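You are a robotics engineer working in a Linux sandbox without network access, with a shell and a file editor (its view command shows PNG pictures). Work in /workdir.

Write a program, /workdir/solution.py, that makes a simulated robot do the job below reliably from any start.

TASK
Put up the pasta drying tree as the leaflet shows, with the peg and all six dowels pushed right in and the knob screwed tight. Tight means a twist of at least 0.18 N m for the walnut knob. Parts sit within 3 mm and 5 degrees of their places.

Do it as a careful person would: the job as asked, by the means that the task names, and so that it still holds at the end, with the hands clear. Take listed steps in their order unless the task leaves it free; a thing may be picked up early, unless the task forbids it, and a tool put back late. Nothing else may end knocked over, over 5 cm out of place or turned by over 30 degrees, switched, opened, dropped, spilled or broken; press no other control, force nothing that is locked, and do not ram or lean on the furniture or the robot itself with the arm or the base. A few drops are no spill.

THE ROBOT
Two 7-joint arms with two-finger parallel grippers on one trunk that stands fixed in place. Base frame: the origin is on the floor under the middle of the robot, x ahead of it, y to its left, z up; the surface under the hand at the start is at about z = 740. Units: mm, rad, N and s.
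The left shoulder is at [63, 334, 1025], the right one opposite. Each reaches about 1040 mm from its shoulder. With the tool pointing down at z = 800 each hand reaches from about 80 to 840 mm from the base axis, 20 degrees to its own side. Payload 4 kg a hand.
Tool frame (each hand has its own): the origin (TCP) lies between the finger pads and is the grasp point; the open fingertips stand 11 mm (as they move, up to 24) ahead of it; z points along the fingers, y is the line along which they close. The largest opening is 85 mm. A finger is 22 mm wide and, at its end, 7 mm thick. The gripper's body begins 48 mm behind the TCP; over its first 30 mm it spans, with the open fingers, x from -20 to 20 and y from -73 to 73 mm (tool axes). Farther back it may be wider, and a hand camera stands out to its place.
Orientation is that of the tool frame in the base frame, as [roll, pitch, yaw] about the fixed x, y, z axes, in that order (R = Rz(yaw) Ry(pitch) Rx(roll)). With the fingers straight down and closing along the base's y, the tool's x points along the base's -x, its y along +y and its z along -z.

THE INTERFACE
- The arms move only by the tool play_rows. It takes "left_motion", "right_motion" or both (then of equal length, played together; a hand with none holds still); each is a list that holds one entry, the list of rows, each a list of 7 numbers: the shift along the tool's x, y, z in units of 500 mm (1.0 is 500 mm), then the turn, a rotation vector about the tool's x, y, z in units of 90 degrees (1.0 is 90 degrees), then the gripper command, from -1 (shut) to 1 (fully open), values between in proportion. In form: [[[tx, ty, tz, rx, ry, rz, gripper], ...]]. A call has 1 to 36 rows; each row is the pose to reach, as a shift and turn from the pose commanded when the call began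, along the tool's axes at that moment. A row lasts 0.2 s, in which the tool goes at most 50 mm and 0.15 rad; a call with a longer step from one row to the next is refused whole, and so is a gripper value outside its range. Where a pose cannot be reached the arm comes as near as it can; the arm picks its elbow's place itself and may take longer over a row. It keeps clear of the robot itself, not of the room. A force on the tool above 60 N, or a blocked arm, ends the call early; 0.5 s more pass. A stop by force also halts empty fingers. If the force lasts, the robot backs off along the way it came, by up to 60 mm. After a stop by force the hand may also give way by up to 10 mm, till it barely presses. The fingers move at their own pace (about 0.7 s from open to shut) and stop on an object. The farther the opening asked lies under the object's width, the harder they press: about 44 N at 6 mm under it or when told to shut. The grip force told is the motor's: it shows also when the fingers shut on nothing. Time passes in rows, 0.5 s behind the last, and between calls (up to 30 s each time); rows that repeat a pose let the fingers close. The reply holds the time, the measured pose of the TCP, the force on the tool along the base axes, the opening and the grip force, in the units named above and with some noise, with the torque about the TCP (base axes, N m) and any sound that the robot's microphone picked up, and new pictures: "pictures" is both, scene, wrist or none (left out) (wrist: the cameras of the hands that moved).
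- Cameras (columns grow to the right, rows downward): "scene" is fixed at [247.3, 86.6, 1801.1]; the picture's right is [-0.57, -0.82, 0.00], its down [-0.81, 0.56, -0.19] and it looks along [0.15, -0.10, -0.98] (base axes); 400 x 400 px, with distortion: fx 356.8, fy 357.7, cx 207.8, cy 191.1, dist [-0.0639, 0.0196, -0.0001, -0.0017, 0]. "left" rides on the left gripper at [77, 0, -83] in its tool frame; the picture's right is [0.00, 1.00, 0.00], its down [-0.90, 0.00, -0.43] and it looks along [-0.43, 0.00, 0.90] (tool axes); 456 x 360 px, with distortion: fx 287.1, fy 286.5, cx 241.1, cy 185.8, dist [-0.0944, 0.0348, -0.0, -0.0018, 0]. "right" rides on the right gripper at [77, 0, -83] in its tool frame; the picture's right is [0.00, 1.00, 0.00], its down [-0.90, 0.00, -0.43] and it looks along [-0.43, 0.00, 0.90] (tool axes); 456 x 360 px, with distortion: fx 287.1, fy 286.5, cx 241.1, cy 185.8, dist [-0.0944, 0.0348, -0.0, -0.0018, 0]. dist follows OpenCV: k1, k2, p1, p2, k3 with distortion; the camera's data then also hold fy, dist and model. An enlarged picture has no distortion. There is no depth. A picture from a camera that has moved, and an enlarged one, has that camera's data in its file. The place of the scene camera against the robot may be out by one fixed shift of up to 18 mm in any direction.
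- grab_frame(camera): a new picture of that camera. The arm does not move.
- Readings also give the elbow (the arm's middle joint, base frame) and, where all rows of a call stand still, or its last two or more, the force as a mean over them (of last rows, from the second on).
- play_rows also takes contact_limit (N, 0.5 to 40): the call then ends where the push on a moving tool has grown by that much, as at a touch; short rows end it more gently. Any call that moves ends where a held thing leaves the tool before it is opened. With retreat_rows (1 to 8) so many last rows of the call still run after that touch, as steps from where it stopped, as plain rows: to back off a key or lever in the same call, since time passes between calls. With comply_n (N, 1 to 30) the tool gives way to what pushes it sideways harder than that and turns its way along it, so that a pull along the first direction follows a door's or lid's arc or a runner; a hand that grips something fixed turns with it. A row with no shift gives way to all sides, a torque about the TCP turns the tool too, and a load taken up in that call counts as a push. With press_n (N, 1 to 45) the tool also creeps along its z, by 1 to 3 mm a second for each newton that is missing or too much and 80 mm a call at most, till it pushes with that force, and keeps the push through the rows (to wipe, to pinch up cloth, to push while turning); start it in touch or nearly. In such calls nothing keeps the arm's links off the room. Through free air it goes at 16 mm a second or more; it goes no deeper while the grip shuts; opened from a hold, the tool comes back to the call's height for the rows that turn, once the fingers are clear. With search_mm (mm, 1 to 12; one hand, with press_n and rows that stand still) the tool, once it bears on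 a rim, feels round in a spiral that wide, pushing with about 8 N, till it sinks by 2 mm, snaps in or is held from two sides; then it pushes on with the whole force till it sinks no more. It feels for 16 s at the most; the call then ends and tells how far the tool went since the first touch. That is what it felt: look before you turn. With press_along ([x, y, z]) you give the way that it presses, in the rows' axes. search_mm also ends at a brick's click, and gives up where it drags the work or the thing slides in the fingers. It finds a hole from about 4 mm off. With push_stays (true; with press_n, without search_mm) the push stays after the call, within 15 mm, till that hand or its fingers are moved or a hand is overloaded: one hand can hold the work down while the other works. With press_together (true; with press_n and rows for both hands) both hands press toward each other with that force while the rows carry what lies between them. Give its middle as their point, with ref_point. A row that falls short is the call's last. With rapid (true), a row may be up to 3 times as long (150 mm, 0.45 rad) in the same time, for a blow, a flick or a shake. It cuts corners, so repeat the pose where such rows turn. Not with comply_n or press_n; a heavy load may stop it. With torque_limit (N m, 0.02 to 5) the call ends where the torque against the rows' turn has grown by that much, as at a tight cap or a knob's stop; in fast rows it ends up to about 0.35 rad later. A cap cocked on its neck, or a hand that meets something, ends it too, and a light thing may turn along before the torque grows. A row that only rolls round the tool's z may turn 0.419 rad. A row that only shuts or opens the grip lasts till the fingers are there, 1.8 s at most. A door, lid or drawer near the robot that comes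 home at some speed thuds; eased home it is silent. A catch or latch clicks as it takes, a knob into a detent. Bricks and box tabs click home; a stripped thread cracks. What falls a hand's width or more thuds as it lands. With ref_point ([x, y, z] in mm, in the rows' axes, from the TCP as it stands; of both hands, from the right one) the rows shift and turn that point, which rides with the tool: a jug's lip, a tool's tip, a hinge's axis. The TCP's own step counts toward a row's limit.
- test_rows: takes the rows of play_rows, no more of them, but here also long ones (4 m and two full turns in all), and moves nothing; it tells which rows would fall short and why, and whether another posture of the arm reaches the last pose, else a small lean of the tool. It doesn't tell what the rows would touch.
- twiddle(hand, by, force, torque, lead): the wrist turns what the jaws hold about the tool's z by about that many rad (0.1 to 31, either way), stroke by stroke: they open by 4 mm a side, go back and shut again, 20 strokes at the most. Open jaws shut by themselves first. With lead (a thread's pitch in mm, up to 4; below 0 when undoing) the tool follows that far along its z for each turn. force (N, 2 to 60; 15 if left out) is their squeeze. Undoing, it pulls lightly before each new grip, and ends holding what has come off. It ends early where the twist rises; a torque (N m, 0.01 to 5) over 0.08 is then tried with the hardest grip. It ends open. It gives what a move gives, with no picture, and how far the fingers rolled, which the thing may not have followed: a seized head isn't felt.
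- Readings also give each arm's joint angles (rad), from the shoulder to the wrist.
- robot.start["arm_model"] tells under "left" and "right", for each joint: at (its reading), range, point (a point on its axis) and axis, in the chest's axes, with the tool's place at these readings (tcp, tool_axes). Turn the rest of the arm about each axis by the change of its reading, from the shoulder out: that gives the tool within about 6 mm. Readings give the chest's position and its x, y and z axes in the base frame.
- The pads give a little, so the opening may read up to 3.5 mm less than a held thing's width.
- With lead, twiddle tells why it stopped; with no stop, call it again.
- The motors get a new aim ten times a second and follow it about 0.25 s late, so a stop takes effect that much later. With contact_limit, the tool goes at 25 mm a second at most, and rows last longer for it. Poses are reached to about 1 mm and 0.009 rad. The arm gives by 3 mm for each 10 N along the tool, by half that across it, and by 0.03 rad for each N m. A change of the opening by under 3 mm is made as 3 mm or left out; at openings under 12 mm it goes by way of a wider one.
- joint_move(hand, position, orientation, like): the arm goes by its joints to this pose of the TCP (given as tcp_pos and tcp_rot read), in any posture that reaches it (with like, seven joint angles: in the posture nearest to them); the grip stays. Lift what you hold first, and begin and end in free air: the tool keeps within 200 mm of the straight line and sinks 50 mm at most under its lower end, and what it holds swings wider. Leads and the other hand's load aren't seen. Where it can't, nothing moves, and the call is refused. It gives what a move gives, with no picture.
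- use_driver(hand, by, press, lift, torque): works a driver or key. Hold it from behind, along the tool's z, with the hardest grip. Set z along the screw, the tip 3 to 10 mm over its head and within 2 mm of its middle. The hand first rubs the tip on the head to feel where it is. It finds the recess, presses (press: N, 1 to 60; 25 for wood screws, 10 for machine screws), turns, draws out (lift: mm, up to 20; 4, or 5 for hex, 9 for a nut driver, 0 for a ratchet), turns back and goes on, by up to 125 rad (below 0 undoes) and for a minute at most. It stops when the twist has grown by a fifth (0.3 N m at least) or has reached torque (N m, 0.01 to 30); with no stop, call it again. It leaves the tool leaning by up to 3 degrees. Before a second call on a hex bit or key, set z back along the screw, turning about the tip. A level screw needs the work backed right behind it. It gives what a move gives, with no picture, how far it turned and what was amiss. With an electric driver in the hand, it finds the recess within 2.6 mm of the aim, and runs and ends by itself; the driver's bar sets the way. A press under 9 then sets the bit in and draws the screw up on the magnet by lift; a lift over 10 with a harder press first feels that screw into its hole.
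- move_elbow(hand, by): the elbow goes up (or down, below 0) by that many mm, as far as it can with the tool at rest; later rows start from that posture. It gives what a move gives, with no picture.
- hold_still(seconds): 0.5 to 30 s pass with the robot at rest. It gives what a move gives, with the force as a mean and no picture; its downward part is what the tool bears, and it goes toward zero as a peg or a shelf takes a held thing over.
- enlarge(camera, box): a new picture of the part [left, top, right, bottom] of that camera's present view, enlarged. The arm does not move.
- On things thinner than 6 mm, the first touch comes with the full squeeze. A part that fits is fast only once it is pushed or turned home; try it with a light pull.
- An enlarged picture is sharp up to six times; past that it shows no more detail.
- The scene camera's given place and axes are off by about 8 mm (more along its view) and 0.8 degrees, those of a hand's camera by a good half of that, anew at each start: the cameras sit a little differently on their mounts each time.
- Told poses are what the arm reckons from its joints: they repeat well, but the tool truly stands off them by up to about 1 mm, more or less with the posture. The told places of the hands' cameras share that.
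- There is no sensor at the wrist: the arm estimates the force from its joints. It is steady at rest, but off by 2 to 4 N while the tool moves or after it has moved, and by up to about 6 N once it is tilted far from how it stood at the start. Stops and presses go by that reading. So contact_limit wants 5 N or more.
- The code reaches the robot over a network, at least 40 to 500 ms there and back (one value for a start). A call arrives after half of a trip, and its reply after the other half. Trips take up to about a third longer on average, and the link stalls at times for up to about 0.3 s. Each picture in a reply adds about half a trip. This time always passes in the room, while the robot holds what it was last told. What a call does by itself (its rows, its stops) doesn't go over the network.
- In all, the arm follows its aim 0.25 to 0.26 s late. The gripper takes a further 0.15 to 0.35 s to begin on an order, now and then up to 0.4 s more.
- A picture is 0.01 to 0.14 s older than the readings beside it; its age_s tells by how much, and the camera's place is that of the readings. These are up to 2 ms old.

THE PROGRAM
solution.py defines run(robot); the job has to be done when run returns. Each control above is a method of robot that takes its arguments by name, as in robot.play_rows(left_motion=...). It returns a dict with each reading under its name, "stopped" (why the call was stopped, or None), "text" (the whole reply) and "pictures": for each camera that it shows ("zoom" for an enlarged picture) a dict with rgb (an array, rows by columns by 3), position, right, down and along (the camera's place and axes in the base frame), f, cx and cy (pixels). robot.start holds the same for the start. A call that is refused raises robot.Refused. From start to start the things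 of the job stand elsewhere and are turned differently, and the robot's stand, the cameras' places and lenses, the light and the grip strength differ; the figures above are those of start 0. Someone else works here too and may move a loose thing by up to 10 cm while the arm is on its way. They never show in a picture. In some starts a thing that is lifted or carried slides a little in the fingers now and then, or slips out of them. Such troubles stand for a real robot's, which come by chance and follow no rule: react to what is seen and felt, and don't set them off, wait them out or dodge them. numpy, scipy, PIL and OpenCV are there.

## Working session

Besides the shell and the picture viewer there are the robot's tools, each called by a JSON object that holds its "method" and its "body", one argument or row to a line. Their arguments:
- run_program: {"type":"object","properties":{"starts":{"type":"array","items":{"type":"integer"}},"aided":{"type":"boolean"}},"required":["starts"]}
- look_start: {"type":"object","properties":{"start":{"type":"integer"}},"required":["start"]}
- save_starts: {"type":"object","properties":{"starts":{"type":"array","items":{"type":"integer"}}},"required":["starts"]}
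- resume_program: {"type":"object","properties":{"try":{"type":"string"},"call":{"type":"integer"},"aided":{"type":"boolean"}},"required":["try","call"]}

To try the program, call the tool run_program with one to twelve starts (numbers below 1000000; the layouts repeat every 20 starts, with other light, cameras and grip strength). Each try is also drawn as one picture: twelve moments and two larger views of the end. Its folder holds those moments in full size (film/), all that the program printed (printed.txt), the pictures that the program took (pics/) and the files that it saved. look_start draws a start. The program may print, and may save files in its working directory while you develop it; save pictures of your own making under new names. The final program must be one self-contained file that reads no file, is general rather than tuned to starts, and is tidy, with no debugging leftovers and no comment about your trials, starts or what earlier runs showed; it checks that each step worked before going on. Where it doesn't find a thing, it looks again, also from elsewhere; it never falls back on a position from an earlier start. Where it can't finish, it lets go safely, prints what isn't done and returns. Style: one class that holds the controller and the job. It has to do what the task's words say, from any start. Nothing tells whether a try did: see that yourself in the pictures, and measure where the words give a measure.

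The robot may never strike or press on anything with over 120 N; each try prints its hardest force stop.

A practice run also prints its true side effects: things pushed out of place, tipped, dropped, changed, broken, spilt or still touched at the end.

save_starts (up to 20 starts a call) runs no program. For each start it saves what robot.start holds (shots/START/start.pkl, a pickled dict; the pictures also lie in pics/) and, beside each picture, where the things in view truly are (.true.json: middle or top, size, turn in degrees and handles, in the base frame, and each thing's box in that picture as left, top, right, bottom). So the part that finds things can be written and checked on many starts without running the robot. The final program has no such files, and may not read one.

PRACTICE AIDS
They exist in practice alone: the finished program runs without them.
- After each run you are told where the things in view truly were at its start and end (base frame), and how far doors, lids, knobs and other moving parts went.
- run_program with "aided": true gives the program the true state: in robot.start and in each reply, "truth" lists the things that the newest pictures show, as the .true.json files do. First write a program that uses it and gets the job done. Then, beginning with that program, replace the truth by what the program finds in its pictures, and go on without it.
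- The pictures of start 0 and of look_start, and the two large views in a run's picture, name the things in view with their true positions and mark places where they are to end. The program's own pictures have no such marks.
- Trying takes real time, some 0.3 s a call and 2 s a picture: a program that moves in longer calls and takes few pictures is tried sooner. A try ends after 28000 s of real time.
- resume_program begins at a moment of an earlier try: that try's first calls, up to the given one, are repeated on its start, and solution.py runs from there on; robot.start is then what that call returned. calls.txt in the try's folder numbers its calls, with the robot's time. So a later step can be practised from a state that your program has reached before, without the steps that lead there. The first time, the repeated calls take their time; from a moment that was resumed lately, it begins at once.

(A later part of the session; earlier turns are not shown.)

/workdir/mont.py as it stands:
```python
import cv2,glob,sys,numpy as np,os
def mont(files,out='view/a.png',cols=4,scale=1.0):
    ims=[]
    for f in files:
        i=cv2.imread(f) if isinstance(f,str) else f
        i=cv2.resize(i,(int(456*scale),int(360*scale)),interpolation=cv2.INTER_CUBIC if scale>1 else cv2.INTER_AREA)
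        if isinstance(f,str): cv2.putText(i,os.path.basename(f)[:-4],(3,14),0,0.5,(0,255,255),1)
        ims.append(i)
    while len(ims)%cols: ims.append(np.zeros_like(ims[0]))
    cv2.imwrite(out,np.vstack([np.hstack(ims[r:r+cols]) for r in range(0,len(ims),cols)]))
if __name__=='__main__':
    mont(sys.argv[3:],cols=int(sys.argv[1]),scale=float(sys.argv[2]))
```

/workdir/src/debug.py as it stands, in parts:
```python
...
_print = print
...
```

```bash
cd /workdir && cat src/debug.py build.py ed.py lg.sh sq.sh pre.sh st.py q1.py; cat dry2.py
```

```text
# ---- development only
import pickle, traceback, time as _time
np.set_printoptions(precision=2, suppress=True, linewidth=200)
_D = Record(calls=0, depth=0, looks=0, views=[])
LIMIT = [750, 4]
_D.mishaps = []
_print = print
def print(*a, **k):
    if a and str(a[0]).startswith('Mishap'): _D.mishaps.append(a[0]); a = (a[0], '#%d' % _D.calls)
    _print(*a, **k, flush=True)
def _short(x):
    if isinstance(x, np.ndarray) and x.shape == (4, 4): return str(x[:3, 3].round(1))
    if isinstance(x, (list, np.ndarray, Record)): return '..'
    return str(x)
def _wrap(name):
    f = getattr(DryingTree, name)
    def g(self, *a, **k):
        print('  ' * _D.depth + '> %s(%s) #%d' % (name, ', '.join(map(_short, a)), _D.calls)); _D.depth += 1
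        try: return f(self, *a, **k)
        except RuntimeError as e:
            print('  ' * _D.depth + '!! ' + str(e)); raise
        finally: _D.depth -= 1
    setattr(DryingTree, name, g)
for _n in 'survey calibrate set_foot pick put_down search bring carry line_up push_in hold_tree let_go travel free_hands find_tree relay turn_tree brace start_dowel finish_dowel take_stock squeeze_in push_by_end peg_depth nudge_peg hold_post'.split() + [n for n in dir(DryingTree) if n.startswith('fit_')]:
    if hasattr(DryingTree, _n): _wrap(_n)
_order = DryingTree.order
def _o(self, control, **a):
    h = a.get('hand') or ('left' if 'left_motion' in a else 'right' if 'right_motion' in a else None)
    if _D.calls > LIMIT[0] or len(_D.mishaps) > LIMIT[1]: raise SystemError('dev limit')
    _D.calls += 1
    try: return _order(self, control, **a)
    except self.robot.Refused as e:
        _D.calls -= 1; print('!! refused', e); raise
    finally:
        r = self.reading
        if h and (control != 'joint_move' or r['stopped'] or abs(self.joints(h) - a['like']).max() > 0.2):
            opt = {k: np.round(np.array(v, float), 2).tolist() for k, v in a.items() if not k.endswith('motion') and k not in ('press_along', 'position', 'orientation', 'hand')}
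            if 'like' in a: opt['got'] = self.joints(h).round(2).tolist()
            extra = [x.replace('the force on the tool changed by as much as was asked; the commanded pose now lies on the row\'s line, as far along as the tool got', 'TOUCH') for x in r['text'].split('\n') if x and not x.startswith(('left', 'right', 'chest', 't:'))]
            print('  ' * _D.depth + '#%d %s %s %s F%s T%s op %.1f/%.0f' % (_D.calls, h[0], control[:4], r[h + '_tcp_pos'], r[h + '_wrist_force'], r[h + '_wrist_torque'], r[h + '_opening'], r[h + '_gripper_force']), opt or '', *extra)
DryingTree.order = _o
_look = DryingTree.look
def _l(self, hand, points=None):
    v = _look(self, hand, points); _D.calls += 1; v.n = _D.calls; v.canvas = cv2.resize(v.smooth[..., ::-1].clip(0, 255).astype(np.uint8), None, fx=2, fy=2, interpolation=cv2.INTER_CUBIC)
    return v
DryingTree.look = _l
def _draw(self, name, v, ok, others=()):
    for u in seen_edges(v, self.body(name), others)[1]:
        cv2.circle(v.canvas, tuple(((u * 2 + .5) * 16).astype(int)), 18, (0, 255, 0) if ok else (0, 0, 255), -1, cv2.LINE_AA, 4)
    cv2.imwrite('o%03d.jpg' % v.n, v.canvas)
_fit = fit
def fit(*a, **k):
    r = _fit(*a, **k); _D.scores.append((r.support, r.score)); return r
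_D.scores = []
_refit = DryingTree.refit
def _r(self, name, view, *a, **k):
    _D.scores = []; old = self.where[name]; ok = _refit(self, name, view, *a, **k); new = self.where[name]
    ref = kind(name).lead if name not in self.tree else frame(kind(name).middle)
    d = (new @ ref)[:3, 3] - (old @ ref)[:3, 3]
    print('  ' * _D.depth + 'fit #%d %s %s score %.2f at %s moved %s rot %s' % (view.n, name, ok, max(_D.scores)[1], self.middle(name).round(1), d.round(1), np.degrees(rotvec(new @ inv(old))).round(1)))
    _draw(self, name, view, ok, self.surroundings(name, view)); return ok
DryingTree.refit = _r
_mf = DryingTree.measure_foot
def _m(self, view, *a):
    _D.scores = []; ok = _mf(self, view, *a); print('  ' * _D.depth + 'foot #%d' % view.n, ok, round(max(_D.scores[1:])[1], 2), self.where['foot'][:3, 3], round(bearing(self.where['foot'][:3, 0]), 1)); _draw(self, 'foot', view, ok); return ok
DryingTree.measure_foot = _m
_np = DryingTree.note_parts
def _p(self, view, names):
    s = _np(self, view, names); print('  ' * _D.depth + 'seen #%d' % view.n, {n: self.middle(n).round().tolist() for n in sorted(s)}); return s
DryingTree.note_parts = _p
_cal = DryingTree.calibrate
def _c(self, hand):
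    old = self.mount[hand]; _cal(self, hand); e = inv(old) @ self.mount[hand]
    print('  mount', e[:3, 3], np.degrees(rotvec(e)), 'foot', self.where['foot'][:3, 3], round(bearing(self.where['foot'][:3, 0]), 1))
DryingTree.calibrate = _c
_depth = DryingTree.depth
def _d(self, joint):
    d = _depth(self, joint)
    if (_D.calls, d) != getattr(_D, 'last', None): print('  ' * _D.depth + 'depth %s %.1f' % (joint.name, d))
    _D.last = _D.calls, d; return d
DryingTree.depth = _d
_sq = DryingTree.squeeze
def _s(self, force, shifts):
    r = _sq(self, force, shifts); print('  ' * _D.depth + 'squeeze %.0f span %.1f L %s R %s FL %s FR %s' % (force, norm((self.tool('right') - self.tool('left'))[:2, 3]), r[0], r[1], self.force('left'), self.force('right'))); return r
DryingTree.squeeze = _s
def _save(self, tag):
    pickle.dump(({k: v for k, v in self.__dict__.items() if k not in ('robot', 'surveys')}, _D.calls), open('state_%03d_%s.pkl' % (_D.calls, tag), 'wb'))
def _stepwrap(name):
    f = getattr(DryingTree, name)
    def g(self, *a, **k):
        _save(self, name); return f(self, *a, **k)
    setattr(DryingTree, name, g)
for _n in dir(DryingTree):
    if _n.startswith(('fit_', 'set_foot')): _stepwrap(_n)
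def run(robot):
    import sys, io, contextlib
    if 'STATE' in globals():
        job = DryingTree.__new__(DryingTree); d, _D.calls = pickle.loads(STATE); job.__dict__.update(d); job.robot = robot
        job.backdrop = job.backdrop if isinstance(job.backdrop, cKDTree) else cKDTree(job.backdrop); job.way_out = getattr(job, 'way_out', {}); job.pending = getattr(job, 'pending', None); job.doubts = getattr(job, 'doubts', {})
    else: job = DryingTree(robot)
    with open('log.txt', 'w') as f, contextlib.redirect_stdout(f):
        try: experiment(job) if 'experiment' in globals() else job.work()
        except Exception as e: print('Error', repr(e), [(x.name, x.lineno) for x in traceback.extract_tb(e.__traceback__) if x.name != 'g'][-5:])
        _save(job, 'end')
    L = open('log.txt').read().split('\n')
    print('calls', _D.calls, 't', job.reading['t'], 'tree', job.tree); print('\n'.join(list(dict.fromkeys(x.strip() for x in L if 'Mishap' in x or 'Error' in x or 'Not done' in x))[:8]))
import sys,glob,base64
parts=['src/a_geom.py','src/b_job.py']
if 'final' not in sys.argv: parts.append('src/debug.py')
parts+= [a for a in sys.argv[1:] if a.endswith('.py')]
src='\n\n'.join(open(p).read() for p in parts)
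for a in sys.argv[1:]:
    if a.endswith('.pkl'): src+='\nimport base64\nSTATE=base64.b64decode(%r)\n'%base64.b64encode(open(a,'rb').read())
open('solution.py','w').write(src)
exec(compile(src,'solution.py','exec'),{'__name__':'x'})
print('built',parts)
class Ed:
    def __init__(s,f): s.f=f; s.s=open(f).read()
    def sub(s,start,end,new):
        a=s.s.index(start); b=s.s.index(end,a) if end else len(s.s)
        s.s=s.s[:a]+new+s.s[b:]; s.w()
    def rep(s,a,b):
        assert s.s.count(a)==1,(s.s.count(a),a)
        s.s=s.s.replace(a,b); s.w()
    def w(s): open(s.f,'w').write(s.s)
J=Ed('src/b_job.py'); G=Ed('src/a_geom.py'); D=Ed('src/debug.py')
#!/bin/bash
# lg.sh run [from-pattern] : compact log
grep -v "^ *#[0-9]* [lr] play" runs/$1*/log.txt | grep -v "> travel\|> let_go" | sed 's/^ *//' | cut -c1-150
#!/bin/bash
grep -h "squeeze [0-9]\|> start_dowel\|> push_by_end\|depth dowel" runs/$1/log.txt | sed 's/^ *//' | awk '/^>/{printf "\n%s %s | ", $2, $3} /^depth/{printf "(d %s) ", $4} /^squeeze/{printf "%s:%s ", $2, $4}' ; echo
#!/bin/bash
# pre.sh run k n : n lines before the k-th mishap
n=$(grep -n "^Mishap" runs/$1/log.txt | sed -n "$2p" | cut -d: -f1); sed -n "$((n>$3?n-$3:1)),${n}p" runs/$1/log.txt | grep -v "press_together\|^ *!!" | sed 's/^ *//' | cut -c1-${4:-160}
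import pickle,time,sys,glob
exec(open('src/a_geom.py').read()); exec(open('src/b_job.py').read())
np.set_printoptions(precision=2,suppress=True,linewidth=200)
def load(f):
    j=DryingTree.__new__(DryingTree); j.__dict__.update(pickle.load(open(glob.glob(f)[0],'rb'))[0]); return j
import glob,re,pickle
src=open('src/a_geom.py').read()+'\n'+open('src/b_job.py').read()
exec(src)
np.set_printoptions(precision=2,suppress=True,linewidth=200)
job=DryingTree.__new__(DryingTree); job.where={}
def torques(hand,j,F):
    T,e,w=forward(hand,j); a=(w-e)/norm(w-e); b=np.cross(a,T[:3,2]); b/=norm(b)
    m=np.cross(moved(T,[0,0,20])-w,F)/1000
    return np.array([a@m,b@m])
for spot in [(382,-46),(336,45),(470,-10),(520,-20),(436,-57),(500,35),(560,60),(560,-90)]:
    c=np.r_[spot,969.]; d=np.array([np.cos(np.radians(105)),np.sin(np.radians(105)),0])
    out=[]
    for tilt in (0,48,60,72,85):
        p=grip(frame(c+172*d),105,-tilt,0,0).pose if tilt else grip(frame(c+172*d),-75,0,0,9).pose
        s=job.posture('left',p)
        out.append('%d: %s'%(tilt,'none' if s is None else 'c%.1f %s'%(s.cost,torques('left',s.joints,-40*d))))
    print(spot,'L',' | '.join(out))
    out=[]
    for head,tilt in ((105,10),(105,25),(-75,-10),(-75,-30),(-75,-45)):
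        p=grip(frame(c-29*d),head,tilt,15,2).pose
        s=job.posture('right',p)
        out.append('%d/%d: %s'%(head,tilt,'none' if s is None else 'c%.1f %s'%(s.cost,torques('right',s.joints,40*d))))
    print(spot,'R',' | '.join(out))
from dry import *
import traceback
j=make(int(sys.argv[2]),int(sys.argv[1]))
try:
    j.take_stock()
    while j.remaining(): getattr(j,'fit_'+j.remaining()[0].split()[0])()
    print('ok')
except RuntimeError as e:
    tb=traceback.extract_tb(e.__traceback__); print(e,[(x.name,x.lineno) for x in tb])
    t=e.__traceback__
    while t.tb_next: t=t.tb_next
    L=t.tb_frame.f_locals
    if 'pose' in L:
        h=L['hand']; p=L['pose']; print('from',j.tool(h)[:3,3],j.tool(h)[:3,2],j.joints(h),'to',p[:3,3],p[:3,2],bearing(-p[:3,0]),j.posture(h,p))
        print('foot',j.where['foot'][:3,3],'room at ends',j.room(h,[j.arm_balls(h,j.joints(h),j.opening(h)),j.arm_balls(h,j.posture(h,p).joints,j.opening(h))]) if j.posture(h,p) else None)
```

```bash
cd /workdir && ls runs | tail -20; for s in 1 18 4 10; do echo "== $s"; ./sq.sh 025_start$s; done; cat dry.py
```

```text
022_start0
022_start12
022_start14
022_start16
022_start2
022_start6
023_start16
024_start16
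025_start1
025_start10
025_start11
025_start13
025_start15
025_start17
025_start18
025_start3
025_start4
025_start5
025_start8
025_start9
== 1

start_dowel(dowel 5) | 7:181.6 (d 9.3) 14:181.2 18:179.5 21:170.4 21:168.7 21:168.6 1:169.1 (d 19.8) 
start_dowel(dowel 1) | 7:181.4 (d 8.3) 14:180.5 18:172.6 18:168.2 21:168.1 1:168.8 (d 19.3) 
start_dowel(dowel 4) | 7:181.4 (d 9.7) 14:181.1 18:180.7 21:180.5 1:181.4 (d 7.6) 
push_by_end(..) #323 | 7:230.9 (d 7.6) 21:180.0 1:190.5 (d 9.4) 
push_by_end(..) #368 | 7:225.8 (d 9.4) 21:176.5 1:184.5 (d 8.9) 
push_by_end(..) #424 | 7:228.2 (d 8.9) 21:179.4 1:189.9 (d 9.5) 
push_by_end(..) #480 | 7:225.4 (d 9.5) 21:176.2 1:185.9 
== 18

start_dowel(dowel 1) | 7:182.0 (d 7.8) 14:181.7 17:181.3 1:181.9 (d 6.6) 
push_by_end(..) #227 | 7:250.5 (d 6.6) 21:244.8 21:238.9 25:237.5 29:237.2 1:238.6 (d 19.2) 
start_dowel(dowel 4) | 7:182.9 (d 9.2) 14:182.6 17:181.9 17:182.0 1:182.4 (d 7.5) 
push_by_end(..) #297 | 7:230.3 (d 7.5) 21:181.8 1:187.1 (d 9.7) 
push_by_end(..) #353 | 7:228.9 (d 9.7) 21:179.0 1:185.7 (d 9.8) 
push_by_end(..) #409 | 7:226.1 (d 9.8) 21:170.1 1:174.7 (d 9.9) 
push_by_end(..) #465 | 7:228.4 (d 9.9) 21:172.3 1:178.3 
== 4

start_dowel(dowel 2) | 7:182.1 (d 7.8) 14:181.8 18:181.7 22:181.4 26:179.9 26:178.9 26:178.9 1:179.6 (d 8.3) 
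push_by_end(..) #238 | 7:248.5 (d 8.3) 21:247.9 25:246.8 29:239.4 29:237.2 33:237.3 1:238.3 (d 18.5) 
start_dowel(dowel 1) | 7:182.7 (d 7.5) 14:181.9 18:180.8 22:169.4 26:168.9 1:169.5 (d 19.5) 
start_dowel(dowel 4) | 7:184.9 (d 9.7) 14:184.3 18:181.7 18:178.9 18:176.5 22:171.2 26:168.5 1:169.7 (d 19.0) 
start_dowel(dowel 3) | 7:182.2 (d 6.8) 14:175.9 14:169.4 18:169.2 1:169.8 (d 18.9) 
start_dowel(dowel 6) | 7:182.4 (d 8.1) 14:182.3 18:182.0 22:180.6 26:170.5 26:168.8 26:168.6 1:169.8 (d 19.4) 
start_dowel(dowel 5) | 7:182.1 (d 10.3) 14:177.9 14:172.3 18:168.9 22:168.8 1:170.2 (d 18.9) 
== 10

start_dowel(dowel 3) | 7:182.9 (d 9.5) 14:182.4 18:175.2 18:170.5 22:169.2 23:169.2 1:169.9 (d 19.6) 
start_dowel(dowel 1) | 7:182.0 (d 9.5) 14:181.6 18:181.4 22:179.9 23:177.3 23:176.0 23:175.9 1:176.6 (d 12.4) 
push_by_end(..) #281 | 7:245.7 (d 12.4) 21:245.0 25:237.6 29:237.1 1:237.8 (d 19.4) 
start_dowel(dowel 4) | 7:182.1 (d 9.1) 14:181.8 18:180.2 22:170.6 23:168.4 23:168.4 1:169.0 (d 20.1) 
start_dowel(dowel 2) | 7:182.4 (d 9.7) 14:181.2 18:176.9 18:174.3 18:172.6 22:168.5 23:168.6 1:169.4 (d 20.0) 
start_dowel(dowel 5) | 7:182.4 (d 9.4) 14:182.6 18:182.1 22:181.7 23:180.2 23:179.8 1:180.7 (d 8.6) 
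push_by_end(..) #444 | 7:249.2 (d 8.6) 21:248.4 25:243.4 25:238.1 29:237.4 33:237.4 1:238.7 (d 20.0) 
start_dowel(dowel 6) | 7:182.3 (d 9.7) 14:175.5 14:169.1 18:169.1 1:169.5 (d 19.7) 
"""kinematic dry run on true layouts"""
from st import *
import json,re,io,contextlib
def layout(s):
    T={}
    for f in glob.glob(f'shots/{s}/pics/*true.json'):
        for t in json.load(open(f))['things']: T[(t['name'],tuple(t['centre']))]=t
    return list(T.values())
class Fake:
    class Refused(Exception): pass
    def __init__(r,s):
        r.start=pickle.load(open(f'shots/{s}/start.pkl','rb')); r.r={k:v for k,v in r.start.items() if k!='pictures'}; r.width={'left':0,'right':0}; r.notes=[]; r.n=0; r.cost=0
    def put(r,h,T,q):
        r.r=dict(r.r); r.r[h+'_tcp_pos']=T[:3,3].tolist(); r.r[h+'_tcp_rot']=Rotation.from_matrix(T[:3,:3]).as_euler('xyz').tolist(); r.r[h+'_joint angles']=list(q); r.r['stopped']=None; r.r[h+'_gripper_force']=39
    def joint_move(r,hand,position,orientation,like):
        r.n+=1; r.put(hand,frame(position,Rotation.from_euler('xyz',orientation).as_matrix()),like); return r.r
    def play_rows(r,**a):
        r.n+=1
        for h in SIDE:
            if h+'_motion' in a:
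                row=np.array(a[h+'_motion'][0][-1]); T=r.job.tool(h)@twist(row[:6]*([500]*3+[np.pi/2]*3)); q=r.job.joints(h)
                opts=[j for sw in range(-15,80,5) for j,e in inverse(h,T,sw) if (abs(j)<JOINT_RANGE).all()]
                if not opts: r.notes.append(f'{h} unreachable {T[:3,3].round()}')
                else:
                    q2=min(opts,key=lambda j:norm(j-q))
                    if abs(q2-q).max()>1.3: r.notes.append(f'{h} jump {abs(q2-q).max():.1f} at {T[:3,3].round()}')
                    q=q2
                r.put(h,T,q); r.r[h+'_opening']=max((row[6]+1)*42.5,r.width[h] if row[6]==-1 else 0)
        return r.r
    def twiddle(r,**a): r.r=dict(r.r,stopped='torque asked',right_opening=38); return r.r
class Dry(DryingTree):
    def look(s,hand,points=None): s.robot.n+=2; return Record(hand=hand,tool=s.tool(hand))
    def refit(s,*a): return True
    def measure(s,*a): return True
    def coloured(s,*a): return True
    def find_tree(s): pass
    def search(s,hand,names,near=None):
        for k,v in enumerate(s.tour(hand,near)):
            if k: break
        for n in names:
            if n not in s.tree and n not in s.where: s.where[n]=s.truth[n]
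    def calibrate(s,hand):
        n=0
        for heading, tilts in ((10, (15, 0)), (-70, (15, 0)), (-160, (-40, -25)), (-240, (5, -15, -30))):
            poses = [s.viewpoint(hand, s.middle("foot"), -heading * SIDE[hand], t, 240) for t in tilts]
            poses = [pose for pose in poses if s.burden(hand, [pose,shift(z=-15) @ pose], 85) < 2.5]
            if poses: s.travel(hand,poses[0]); n+=1
        if n<4: s.robot.notes.append(f'{hand} {n} views')
    def take(s,hand,name,hold):
        s.robot.width[hand]=hold.width; ok=super().take(hand,name,hold)
        if hold.toll: s.robot.notes.append(f'{name} toll')
        return ok
    def relay(s,hand,name,*a): s.robot.notes.append('relay '+name); super().relay(hand,name,*a)
    def hold_tree(s,hand,pose,width): s.robot.width[hand]=width; super().hold_tree(hand,pose,width)
    def push_by_end(s,j): s.robot.width['left']=0; super().push_by_end(j)
    def squeeze_in(s,*a): return True
    def dowel_depth(s,j):
        j.n=getattr(j,'n',0)+1; return 10 if j.n==1 and len(s.tree) in (6,11) else 19
    def routes(s,hand,pose):
        for r in super().routes(hand,pose):
            s.last=r; yield r
    def travel(s,hand,pose):
        q=s.joints(hand); s.last=None; sl=None
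        r=next(s.routes(hand,pose),None)
        if r is not None:
            sl=s.slack(hand,[q]+[j for _,j in r])
            if sl<0: s.robot.notes.append(f'{hand} slack {sl:.0f} to {pose[:3,3].round()} ({len(s.tree)})')
        super().travel(hand,pose)
def make(s,flip,cls=Dry):
    r=Fake(s); j=cls(r); r.job=j; j.truth={}; k=0; rng=np.random.default_rng(s); leaf=None
    for t in layout(s):
        n=t['name'].split()[-1]; at=shift(*t['centre'][:2],TABLE); y=t['yaw']
        if n=='foot': j.truth[n]=at@turn('z',y+90)
        if n in('head','knob'): j.truth[n]=at@turn('z',y+30)
        if n=='post': j.truth[n]=at@turn('z',y+180*(flip&1))@lying(11,114)
        if n=='peg': j.truth[n]=at@turn('z',y+90+180*(flip>>1))@lying(8,9)
        if n=='rest':
            j.truth[n]=at@turn('z',y+90)
            for k in range(6): j.truth[f'dowel {k+1}']=j.truth[n]@shift(0,34*k-85,16)@lying(5,0)
        if n=='leaflet': leaf=at@turn('z',y+90)
    leaf=shift(850,0,TABLE) if leaf is None else leaf
    edge=moved(leaf,[(-96,y,0) for y in range(-210,211,12)])
    j.backdrop=cKDTree([(x+.45*h,y,TABLE+h) for x,y,_ in edge for h in range(0,290,12)])
    return j
if __name__=='__main__':
    for a in sys.argv[2:]:
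        t=time.time(); j=make(int(a),int(sys.argv[1])); o=io.StringIO()
        with contextlib.redirect_stdout(o): j.work()
        print(a,'%.0fs'%(time.time()-t),j.robot.n,j.where['foot'][:2,3].round(),' | '.join(dict.fromkeys(o.getvalue().strip().split('\n'))),list(dict.fromkeys(j.robot.notes)),flush=True)
```

```bash
cd /workdir && ./pre.sh 025_start18 1 75 200; ls runs/025_start18 | head -100 | tr '\n' ' '
```

```text
fit #250 head True score 0.78 at [455.6  36.5 969.2] moved [ 0.5 -3.9  0.7] rot [ 0.1 -0.  -0. ]
> hold_tree(right, [455.5  36.6 995.4], 58) #250
#251 r play [455.7, 36.0, 1030.2] F[-0.8, 0.5, 0.0] T[0.01, -0.11, -0.04] op 85.0/0 
#252 r play [455.4, 36.5, 995.3] F[0.1, 0.0, 1.1] T[0.1, -0.01, -0.02] op 85.0/0 {'contact_limit': 8.0}
#253 r play [455.4, 36.5, 995.4] F[0.0, 0.1, 1.1] T[0.08, -0.04, -0.02] op 58.1/28 
#254 r play [455.5, 36.3, 995.4] F[-0.7, 0.3, -0.1] T[-0.31, 0.03, 0.04] op 58.1/29 
> let_go(right) #254
#255 r play [456.2, 37.3, 995.4] F[-1.3, 0.8, 0.0] T[-0.03, -0.17, 0.01] op 74.5/0 
#256 r play [454.4, 36.1, 1040.1] F[-0.7, -0.6, 0.5] T[0.2, -0.08, -0.01] op 74.5/0 
> brace([-14.5  25.1  13. ]) #256
#257 r play [454.5, 36.1, 1040.1] F[-0.7, -0.7, 0.5] T[0.22, -0.07, 0.01] op 85.0/0 
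> travel(right, [ 470.9  -20.4 1034.3]) #257
fit #261 head True score 0.83 at [456.4  36.2 969.4] moved [0.7 0.1 0.2] rot [0.3 0.1 0.1]
#262 r play [470.9, -20.8, 1034.1] F[-0.5, 0.3, 0.9] T[0.12, -0.11, 0.06] op 14.7/0 
#263 r play [471.7, -20.1, 1007.5] F[-1.9, 1.3, 2.4] T[-0.04, -0.34, -0.11] op 14.7/0 
#264 r play [470.6, -17.1, 979.1] F[-2.4, 1.6, 0.5] T[0.04, -0.43, -0.15] op 14.7/0 {'contact_limit': 6.0}
> start_dowel(dowel 4) #264
> bring(left, dowel 4, 8) #264
> pick(left, dowel 4, .., ..) #264
#265 l play [387.9, 268.7, 1059.8] F[1.8, 1.0, 0.9] T[-0.15, 0.29, -0.21] op 20.6/0 
> travel(left, [470.5 318.5 834.6]) #265
#267 l join [429.4, 293.2, 996.7] F[1.1, 1.0, 1.5] T[0.08, 0.24, -0.1] op 20.6/0 {'like': [-2.14, 0.21, -2.15, 2.36, -0.31, 0.31, 0.69], 'got': [-1.98, 0.22, -1.92, 2.34, -0.34, 0.32, 0.79]}
fit #271 dowel 4 True score 0.95 at [500.7 344.  761. ] moved [ 3.8 10.3 -0. ] rot [-0.   0.  -0.3]
#272 l play [474.1, 328.8, 819.3] F[-0.4, -0.2, 0.9] T[0.19, -0.07, -0.07] op 20.6/0 
#273 l play [474.0, 329.8, 774.4] F[0.4, -0.5, 0.2] T[0.39, 0.02, 0.0] op 20.6/0 {'contact_limit': 8.0}
fit #275 dowel 4 True score 0.82 at [500.4 343.9 761. ] moved [-0.3 -0.1  0. ] rot [-0.  0. -0.]
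#276 l play [473.4, 329.2, 774.6] F[-0.4, -0.2, -1.1] T[0.51, -0.02, -0.19] op 20.6/0 
#277 l play [473.4, 329.2, 774.4] F[-0.5, -0.4, -1.0] T[0.46, 0.0, -0.25] op 10.1/28 
#278 l play [473.1, 329.6, 805.2] F[-0.6, -1.9, -1.1] T[0.65, -0.26, -0.19] op 10.1/29 
> travel(left, [415.3 188.4 983. ]) #278
#279 l join [473.1, 330.1, 855.3] F[0.8, -0.8, -0.1] T[0.56, 0.1, -0.3] op 10.1/28 {'like': [-1.57, 0.19, -1.79, 2.34, 0.24, 0.26, 0.03], 'got': [-0.25, 0.56, -0.76, 2.38, -1.4, -0.83, 0.7]}
> line_up(..) #283
#284 l play [420.0, 173.9, 983.5] F[1.3, 1.5, 0.2] T[-0.39, 0.46, -0.21] op 10.1/29 
fit #286 dowel 4 True score 0.86 at [428.1 144.5 970. ] moved [0.4 0.2 0.3] rot [-0.2 -0.1  0.2]
fit #286 head True score 0.75 at [455.9  36.7 968.9] moved [-0.5  0.6 -0.6] rot [-0.1 -0.   0.1]
#287 l play [418.6, 174.6, 981.9] F[1.3, 1.1, 0.4] T[-0.22, 0.31, -0.12] op 10.1/29 
#288 l play [422.7, 158.4, 982.4] F[0.2, 2.1, 0.3] T[-0.33, 0.25, -0.19] op 10.1/29 {'contact_limit': 6.0} stopped in row 12 (left hand): TOUCH
squeeze 7 span 182.9 L [423.6 157.9 982.3] R [472.4 -18.4 979.4] FL [-1.6  9.3  1.5] FR [-0.6 -5.8  0.4]
depth dowel 4 9.2
> squeeze_in(.., 9.198639626777464, 14, 17.22) #289
squeeze 14 span 182.6 L [423.6 157.7 981.3] R [472.8 -18.1 979.4] FL [-3.6 16.4  1.8] FR [  0.3 -12.2   2.6]
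squeeze 17 span 181.9 L [424.6 157.1 982.2] R [473.2 -18.2 979.5] FL [-5.1 20.1  0.7] FR [  1.  -15.4   2.9]
squeeze 17 span 182.0 L [423.5 156.6 981.9] R [472.7 -18.6 979.4] FL [-4.  19.7  0.6] FR [  1.5 -15.    2.5]
squeeze 1 span 182.4 L [422.3 157.8 981.4] R [471.2 -17.9 979.5] FL [ 0.8  2.9 -0.4] FR [-1.   0.   1.4]
> let_go(left) #293
#294 l play [423.2, 157.2, 981.4] F[0.6, 1.1, -0.1] T[-0.35, 0.16, -0.03] op 25.5/0 
#295 l play [414.8, 181.6, 1018.8] F[1.4, 0.3, 0.8] T[-0.07, 0.25, -0.15] op 25.5/0 
> finish_dowel() #295
fit #297 head True score 0.67 at [456.1  36.6 968.8] moved [ 0.2 -0.1 -0.1] rot [-0.1 -0.   1.5]
fit #297 dowel 4 True score 0.88 at [428.6 129.1 968. ] moved [-3.1 11.1 -0.5] rot [-0.4 -0.1 -0.3]
depth dowel 4 7.5
> push_by_end(..) #297
#298 l play [414.8, 181.7, 1018.8] F[1.5, 0.2, 0.7] T[-0.07, 0.27, -0.14] op 0.0/24 
> travel(left, [395.7 239.7 977. ]) #298
#301 l play [401.1, 220.8, 977.7] F[1.1, 3.4, 1.2] T[-0.54, 0.49, -0.24] op 0.0/23 {'contact_limit': 6.0}
squeeze 7 span 230.3 L [404.2 210.4 978.9] R [469.5 -10.4 979.8] FL [1.3 2.6 0.7] FR [-0.4 -5.6  3.1]
depth dowel 4 7.5
> squeeze_in(.., 7.502162552650574, 21, 45) #302
squeeze 21 span 181.8 L [411.3 187.2 978.9] R [463.3  13.  981.1] FL [ 2.8  2.  -0.2] FR [-0.1 -5.   4.6]
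squeeze 1 span 187.1 L [410.2 190.  979.1] R [463.1  10.5 979.8] FL [2.7 0.9 0.1] FR [-0.9 -4.3  2. ]
#305 l play [405.9, 204.3, 979.3] F[2.1, -0.5, -0.1] T[-0.09, 0.13, -0.21] op 0.0/23 
#306 l play [406.1, 204.3, 979.3] F[1.9, -0.2, -0.2] T[-0.17, 0.24, -0.08] op 25.9/0 
> travel(left, [ 412.6  181.2 1019.4]) #306
fit #309 head False score 0.15 at [456.1  36.6 968.8] moved [0. 0. 0.] rot [0. 0. 0.]
Mishap: the head is not where it was. #309
calls.txt film film.png log.txt o024.jpg o027.jpg o031.jpg o035.jpg o039.jpg o043.jpg o054.jpg o057.jpg o061.jpg o065.jpg o070.jpg o074.jpg o081.jpg o086.jpg o093.jpg o097.jpg o106.jpg o112.jpg o117.jpg o130.jpg o134.jpg o138.jpg o146.jpg o151.jpg o159.jpg o163.jpg o170.jpg o181.jpg o185.jpg o196.jpg o204.jpg o208.jpg o217.jpg o227.jpg o243.jpg o250.jpg o261.jpg o271.jpg o275.jpg o286.jpg o297.jpg o309.jpg o336.jpg o347.jpg o353.jpg o365.jpg o392.jpg o403.jpg o409.jpg o421.jpg o448.jpg o459.jpg o465.jpg o477.jpg pics printed.txt solution.py state_020_fit_foot.pkl state_035_set_foot.pkl state_066_fit_post.pkl state_088_fit_peg.pkl state_130_fit_head.pkl state_153_fit_knob.pkl state_181_fit_dowel.pkl state_245_fit_dowel.pkl state_333_fit_dowel.pkl state_389_fit_dowel.pkl state_445_fit_dowel.pkl state_483_end.pkl 
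```

```bash
cd /workdir && cat > e7.py <<'EOF'
def experiment(job):
    r = job.robot.grab_frame(camera='scene')
    for t in r['truth']:
        if 'dowel' in t['name'] or 'head' in t['name']: _print({k: v for k, v in t.items() if k != 'box'})
    r = job.robot.enlarge(camera='right', box=[0,0,456,360])
    r = job.robot.enlarge(camera='left', box=[0,0,456,360])
EOF
python3 build.py e7.py runs/025_start18/state_245_fit_dowel.pkl; sed -n 290,302p runs/025_start18/calls.txt | cut -c1-200; python3 mont.py 2 1 runs/025_start18/o227.jpg runs/025_start18/o297.jpg
```

```text
built ['src/a_geom.py', 'src/b_job.py', 'src/debug.py', 'e7.py']
290 855.6 s play_rows
291 857.5 s play_rows
292 859.4 s play_rows
293 861.3 s play_rows
294 863.0 s play_rows
295 864.4 s play_rows
296 865.6 s hold_still
297 865.9 s enlarge
298 868.0 s play_rows
299 870.2 s joint_move
300 871.7 s joint_move
301 874.6 s play_rows
302 876.5 s play_rows
```

{"method": "resume_program", "body": {
  "try": "025_start18",
  "call": 297,
  "aided": true
}}

```text
start 18: the program ran to its end; ended at 866 s after 3 calls; force stops 0; side effects: none; picture: runs/026_start18/film.png
truly, at the start (base frame, mm): marble foot middle [496.0, 124.0, 773.0], turned -132.0 degrees; beech post middle [553.0, -134.0, 751.0], turned -8.0 degrees; walnut peg middle [297.0, -21.0, 748.0], turned 87.0 degrees; walnut head middle [378.0, -257.0, 753.0], turned 73.0 degrees; beech dowel middle [436.0, 463.0, 761.0], turned 29.0 degrees; beech dowel middle [452.0, 433.0, 761.0], turned 29.0 degrees; beech dowel middle [468.0, 403.0, 761.0], turned 29.0 degrees; beech dowel middle [485.0, 373.0, 761.0], turned 29.0 degrees; beech dowel middle [501.0, 343.0, 761.0], turned 29.0 degrees; beech dowel middle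 [517.0, 314.0, 761.0], turned 29.0 degrees; walnut knob middle [352.0, -111.0, 754.0], turned 105.0 degrees; dowel rest middle [477.0, 388.0, 750.0], turned -61.0 degrees
truly, at the end (base frame, mm): marble foot middle [456.0, 36.0, 773.0], turned 136.0 degrees; beech post middle [456.0, 37.0, 880.0], turned 136.0 degrees; walnut peg middle [451.0, 31.0, 787.0], turned -44.0 degrees; walnut head middle [456.0, 37.0, 969.0], turned 16.0 degrees; beech dowel middle [435.0, 464.0, 761.0], turned 29.0 degrees; beech dowel middle [451.0, 434.0, 761.0], turned 29.0 degrees; beech dowel middle [468.0, 404.0, 761.0], turned 29.0 degrees; beech dowel middle [484.0, 374.0, 761.0], turned 29.0 degrees; beech dowel middle [430.0, 131.0, 967.0], turned -75.0 degrees; beech dowel middle [515.0, 99.0, 969.0], turned -133.0 degrees; walnut knob middle [456.0, 37.0, 996.0], turned -13.0 degrees; dowel rest middle [476.0, 389.0, 750.0], turned -61.0 degrees; leaflet middle [826.0, 13.0, 873.0], turned -71.0 degrees
calls 245 t 751.6 tree ['foot', 'post', 'peg', 'head', 'knob', 'dowel 1']
```

{"method": "resume_program", "body": {
  "try": "025_start18",
  "call": 301,
  "aided": true
}}

```text
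start 18: the program ran to its end; ended at 875 s after 3 calls; force stops 0; side effects: gk tree head is still touched; gk tree arm4 is still touched; picture: runs/027_start18/film.png
truly, at the start (base frame, mm): marble foot middle [496.0, 124.0, 773.0], turned -132.0 degrees; beech post middle [553.0, -134.0, 751.0], turned -8.0 degrees; walnut peg middle [297.0, -21.0, 748.0], turned 87.0 degrees; walnut head middle [378.0, -257.0, 753.0], turned 73.0 degrees; beech dowel middle [436.0, 463.0, 761.0], turned 29.0 degrees; beech dowel middle [452.0, 433.0, 761.0], turned 29.0 degrees; beech dowel middle [468.0, 403.0, 761.0], turned 29.0 degrees; beech dowel middle [485.0, 373.0, 761.0], turned 29.0 degrees; beech dowel middle [501.0, 343.0, 761.0], turned 29.0 degrees; beech dowel middle [517.0, 314.0, 761.0], turned 29.0 degrees; walnut knob middle [352.0, -111.0, 754.0], turned 105.0 degrees; dowel rest middle [477.0, 388.0, 750.0], turned -61.0 degrees
truly, at the end (base frame, mm): marble foot middle [456.0, 36.0, 773.0], turned 136.0 degrees; beech post middle [456.0, 36.0, 880.0], turned 135.0 degrees; walnut peg middle [451.0, 31.0, 787.0], turned -44.0 degrees; walnut head middle [457.0, 35.0, 969.0], turned 15.0 degrees; beech dowel middle [435.0, 464.0, 761.0], turned 29.0 degrees; beech dowel middle [451.0, 434.0, 761.0], turned 29.0 degrees; beech dowel middle [468.0, 404.0, 761.0], turned 29.0 degrees; beech dowel middle [484.0, 374.0, 761.0], turned 29.0 degrees; beech dowel middle [431.0, 128.0, 967.0], turned -75.0 degrees; beech dowel middle [516.0, 96.0, 969.0], turned -134.0 degrees; walnut knob middle [457.0, 35.0, 996.0], turned -13.0 degrees; dowel rest middle [476.0, 389.0, 750.0], turned -61.0 degrees; leaflet middle [826.0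, 13.0, 873.0], turned -71.0 degrees
calls 245 t 751.6 tree ['foot', 'post', 'peg', 'head', 'knob', 'dowel 1']
```

```bash
cd /workdir && for s in 1 4 8 9 10 13 15 17 18; do echo "== $s"; grep -A7 "> push_by_end" runs/025_start$s/log.txt | grep "contact_limit\|squeeze 7\|travel" | sed 's/^ *//' | cut -c1-170 | head -6; done; python3 q1.py 2>&1 | head -0; sed -i 's/for tilt in (0,48,60,72,85)/for tilt in (25,35,45,60,85)/' q1.py; python3 q1.py | grep " L "
```

```text
== 1
> travel(left, [391.8 228.4 977.6]) #324
#327 l play [397.6, 210.1, 978.0] F[-0.9, -1.4, 0.9] T[0.29, 0.22, -0.04] op 0.0/26 {'contact_limit': 6.0}
squeeze 7 span 230.9 L [400.5 199.  979.3] R [461.9 -23.6 979.6] FL [ 0.  -3.4 -0.9] FR [ 1.9 -7.7  4. ]
> travel(left, [413.7 235.4 976.2]) #369
#372 l play [416.5, 216.1, 976.5] F[-0.3, -2.6, 1.6] T[0.25, 0.14, 0.04] op 0.0/26 {'contact_limit': 6.0}
squeeze 7 span 225.8 L [417.6 204.3 979.3] R [446.6 -19.6 979.1] FL [-0.8 -2.8  0.8] FR [-0.7 -9.1  4.8]
== 4
> travel(left, [459.1 208.9 977.3]) #239
#242 l play [464.4, 191.6, 977.6] F[-0.6, 5.5, -0.3] T[-0.18, 0.06, -0.12] op 0.0/34 {'contact_limit': 6.0}
squeeze 7 span 248.5 L [464.8 191.1 978.1] R [531.8 -48.2 978.9] FL [ 0.   9.  -0.4] FR [ 0.1 -5.2  1.8]
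== 8
> travel(left, [407.7 184.7 978.3]) #497
#500 l play [413.0, 166.3, 978.5] F[-0.1, 1.3, 0.5] T[-0.06, 0.07, -0.18] op 0.0/35 {'contact_limit': 6.0}
squeeze 7 span 233.0 L [415.  160.4 979.3] R [479.5 -63.5 979.5] FL [-0.5  5.7  3.5] FR [ 0.4 -6.4  2.4]
> travel(left, [422.  188.7 978.3]) #545
#548 l play [425.4, 169.2, 979.3] F[-0.5, 0.9, -0.3] T[-0.16, -0.04, -0.08] op 0.0/32 {'contact_limit': 6.0}
squeeze 7 span 220.4 L [427.7 156.2 980.5] R [464.9 -61.  980.1] FL [ 2.9 -0.9  2.2] FR [-0.6 -5.7  6.1]
== 9
> travel(left, [431.6 232.8 978.6]) #318
#321 l play [436.2, 215.0, 979.2] F[-0.5, 7.8, -0.4] T[-0.39, 0.12, -0.35] op 0.0/23 {'contact_limit': 6.0}
squeeze 7 span 239.4 L [437.  215.2 979.2] R [500.6 -15.6 979.4] FL [-0.7  9.2 -0.7] FR [ 1.7 -2.9 -0.3]
> travel(left, [427.4 242.  977.5]) #378
#381 l play [433.6, 222.6, 977.3] F[0.0, 4.8, -0.3] T[-0.54, 0.27, -0.49] op 0.0/26 {'contact_limit': 6.0}
squeeze 7 span 232.6 L [435.4 213.9 979. ] R [499.3  -9.8 979.4] FL [0.1 3.9 0. ] FR [ 0.5 -2.8  1.4]
== 10
> travel(left, [444.7 175.8 977.8]) #282
#285 l play [450.0, 159.2, 978.3] F[-0.5, 3.0, 1.5] T[0.12, -0.04, 0.23] op 0.0/28 {'contact_limit': 6.0}
squeeze 7 span 245.7 L [450.5 158.2 979.2] R [516.7 -78.4 978.4] FL [-1.3  6.6  0.8] FR [ 3.3 -6.6  0.6]
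> travel(left, [446.1 186.9 978. ]) #445
#448 l play [451.6, 169.9, 977.8] F[-0.7, 3.0, 0.3] T[0.21, 0.01, 0.1] op 0.0/28 {'contact_limit': 6.0}
squeeze 7 span 249.2 L [452.2 169.5 978. ] R [516.5 -71.3 979.6] FL [-1.5  6.2 -0.1] FR [ 3.9 -6.1  0.5]
== 13
> travel(left, [382.4 291.9 977. ]) #324
#327 l play [387.4, 275.1, 977.0] F[1.4, 1.6, 0.5] T[0.18, 0.44, -0.26] op 0.0/19 {'contact_limit': 6.0} stopped in row 11 (left hand): TOUCH
squeeze 7 span 249.5 L [388.5 274.5 978.8] R [456.4  34.4 980.5] FL [-1.2  9.1  0.4] FR [-0.1 -6.3  1.1]
> travel(left, [383.2 294.9 977.7]) #482
#485 l play [388.4, 276.4, 978.7] F[3.1, 0.9, 1.9] T[0.26, 0.58, -0.29] op 0.0/24 {'contact_limit': 6.0}
squeeze 7 span 230.3 L [391.3 266.4 979.5] R [453.7  44.7 980.8] FL [1.9 0.5 0.8] FR [ 0.5 -4.7  2.5]
== 15
> travel(left, [393.7 231.6 977.9]) #294
#297 l play [398.5, 212.4, 978.4] F[-0.8, 3.0, -2.7] T[-0.47, -0.18, 0.04] op 0.0/26 {'contact_limit': 6.0}
squeeze 7 span 231.1 L [400.8 203.1 979.8] R [464.3 -19.1 979.5] FL [-0.6  3.1 -2. ] FR [-0.5 -2.9  1.9]
> travel(left, [413.6 237.2 976.9]) #337
#340 l play [416.1, 217.3, 976.6] F[-0.4, 2.7, -1.3] T[-0.46, -0.22, -0.07] op 0.0/21 {'contact_limit': 6.0}
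squeeze 7 span 226.0 L [417.7 206.4 979.6] R [446.7 -17.7 979.7] FL [-0.9  2.9 -1.4] FR [-0.3 -4.8  2.7]
== 17
> travel(left, [456.8 180.4 977.6]) #230
#233 l play [462.8, 162.5, 977.5] F[-0.4, 4.8, 1.2] T[-0.26, 0.34, 0.01] op 0.0/24 {'contact_limit': 6.0} stops so far: 1
squeeze 7 span 251.5 L [463.9 162.5 978.9] R [531.2 -79.8 978.9] FL [-2.3  7.8  0.2] FR [ 1.1 -4.4 -0.6]
> travel(left, [460.  178.1 977.6]) #300
#303 l play [466.1, 158.5, 978.4] F[-0.6, 2.4, -0.7] T[-0.37, 0.01, 0.01] op 0.0/27 {'contact_limit': 6.0} stops so far: 1
squeeze 7 span 236.1 L [467.4 151.7 978.8] R [532.6 -75.2 979.6] FL [0.5 1.6 0.3] FR [-2.2 -3.9  0.8]
== 18
> travel(left, [397.5 241.8 977.5]) #228
#231 l play [402.8, 224.4, 977.7] F[0.1, 4.4, 0.8] T[-0.37, 0.38, -0.07] op 0.0/19 {'contact_limit': 6.0}
squeeze 7 span 250.5 L [403.8 223.8 978.5] R [472.2 -17.2 979.1] FL [-1.4  8.5  0.2] FR [ 0.5 -6.   1.3]
> travel(left, [395.7 239.7 977. ]) #298
#301 l play [401.1, 220.8, 977.7] F[1.1, 3.4, 1.2] T[-0.54, 0.49, -0.24] op 0.0/23 {'contact_limit': 6.0}
squeeze 7 span 230.3 L [404.2 210.4 978.9] R [469.5 -10.4 979.8] FL [1.3 2.6 0.7] FR [-0.4 -5.6  3.1]
(382, -46) L 25: c0.2 [-5.02 -9.05] | 35: c0.6 [-5.26 -4.19] | 45: c1.1 [-4.57  2.12] | 60: none | 85: none
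(336, 45) L 25: c0.6 [-8.07 -4.97] | 35: c1.0 [-7.85  0.3 ] | 45: c1.4 [-6.32  4.  ] | 60: none | 85: none
(470, -10) L 25: c0.0 [-6.96 -6.84] | 35: c0.0 [-6.59 -2.54] | 45: c0.1 [-5.51  1.94] | 60: c0.5 [-3.12  5.26] | 85: c1.3 [-0.    1.15]
(520, -20) L 25: c0.0 [-7.25 -6.79] | 35: c0.0 [-6.76 -2.91] | 45: c0.0 [-5.67  1.31] | 60: c0.1 [-3.43  4.91] | 85: c0.6 [-0.17  1.14]
(436, -57) L 25: c0.0 [-5.41 -8.71] | 35: c0.1 [-5.34 -4.32] | 45: c0.5 [-4.53  1.53] | 60: c1.1 [-2.48  5.64] | 85: none
(500, 35) L 25: c0.0 [-8.14 -5.22] | 35: c0.0 [-7.54 -1.32] | 45: c0.0 [-6.5   3.79] | 60: c0.1 [-3.65  4.93] | 85: c0.9 [-0.15  1.14]
(560, 60) L 25: c0.0 [-9.01 -4.4 ] | 35: c0.0 [-8.23 -1.07] | 45: c0.0 [-7.06  3.34] | 60: c0.1 [-4.12  4.87] | 85: c0.8 [-0.34  1.1 ]
(560, -90) L 25: c0.0 [-6.5  -8.17] | 35: c0.0 [-6.02 -4.78] | 45: c0.0 [-5.07 -0.19] | 60: c0.0 [-2.98  4.27] | 85: c0.2 [-0.2   1.13]
```

{"method": "resume_program", "body": {
  "try": "025_start18",
  "call": 302,
  "aided": true
}}

```text
start 18: the program ran to its end; ended at 877 s after 3 calls; force stops 0; side effects: gk tree head is still touched; gk tree arm4 is still touched; picture: runs/028_start18/film.png
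truly, at the start (base frame, mm): marble foot middle [496.0, 124.0, 773.0], turned -132.0 degrees; beech post middle [553.0, -134.0, 751.0], turned -8.0 degrees; walnut peg middle [297.0, -21.0, 748.0], turned 87.0 degrees; walnut head middle [378.0, -257.0, 753.0], turned 73.0 degrees; beech dowel middle [436.0, 463.0, 761.0], turned 29.0 degrees; beech dowel middle [452.0, 433.0, 761.0], turned 29.0 degrees; beech dowel middle [468.0, 403.0, 761.0], turned 29.0 degrees; beech dowel middle [485.0, 373.0, 761.0], turned 29.0 degrees; beech dowel middle [501.0, 343.0, 761.0], turned 29.0 degrees; beech dowel middle [517.0, 314.0, 761.0], turned 29.0 degrees; walnut knob middle [352.0, -111.0, 754.0], turned 105.0 degrees; dowel rest middle [477.0, 388.0, 750.0], turned -61.0 degrees
truly, at the end (base frame, mm): marble foot middle [456.0, 36.0, 773.0], turned 136.0 degrees; beech post middle [456.0, 39.0, 880.0], turned 136.0 degrees; walnut peg middle [451.0, 31.0, 787.0], turned -44.0 degrees; walnut head middle [455.0, 41.0, 969.0], turned 16.0 degrees; beech dowel middle [435.0, 464.0, 761.0], turned 29.0 degrees; beech dowel middle [451.0, 434.0, 761.0], turned 29.0 degrees; beech dowel middle [468.0, 404.0, 761.0], turned 29.0 degrees; beech dowel middle [484.0, 374.0, 761.0], turned 29.0 degrees; beech dowel middle [429.0, 134.0, 960.0], turned -74.0 degrees; beech dowel middle [514.0, 103.0, 968.0], turned -133.0 degrees; walnut knob middle [455.0, 42.0, 996.0], turned -12.0 degrees; dowel rest middle [476.0, 389.0, 750.0], turned -61.0 degrees; leaflet middle [826.0, 13.0, 873.0], turned -71.0 degrees
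calls 245 t 751.6 tree ['foot', 'post', 'peg', 'head', 'knob', 'dowel 1']
```

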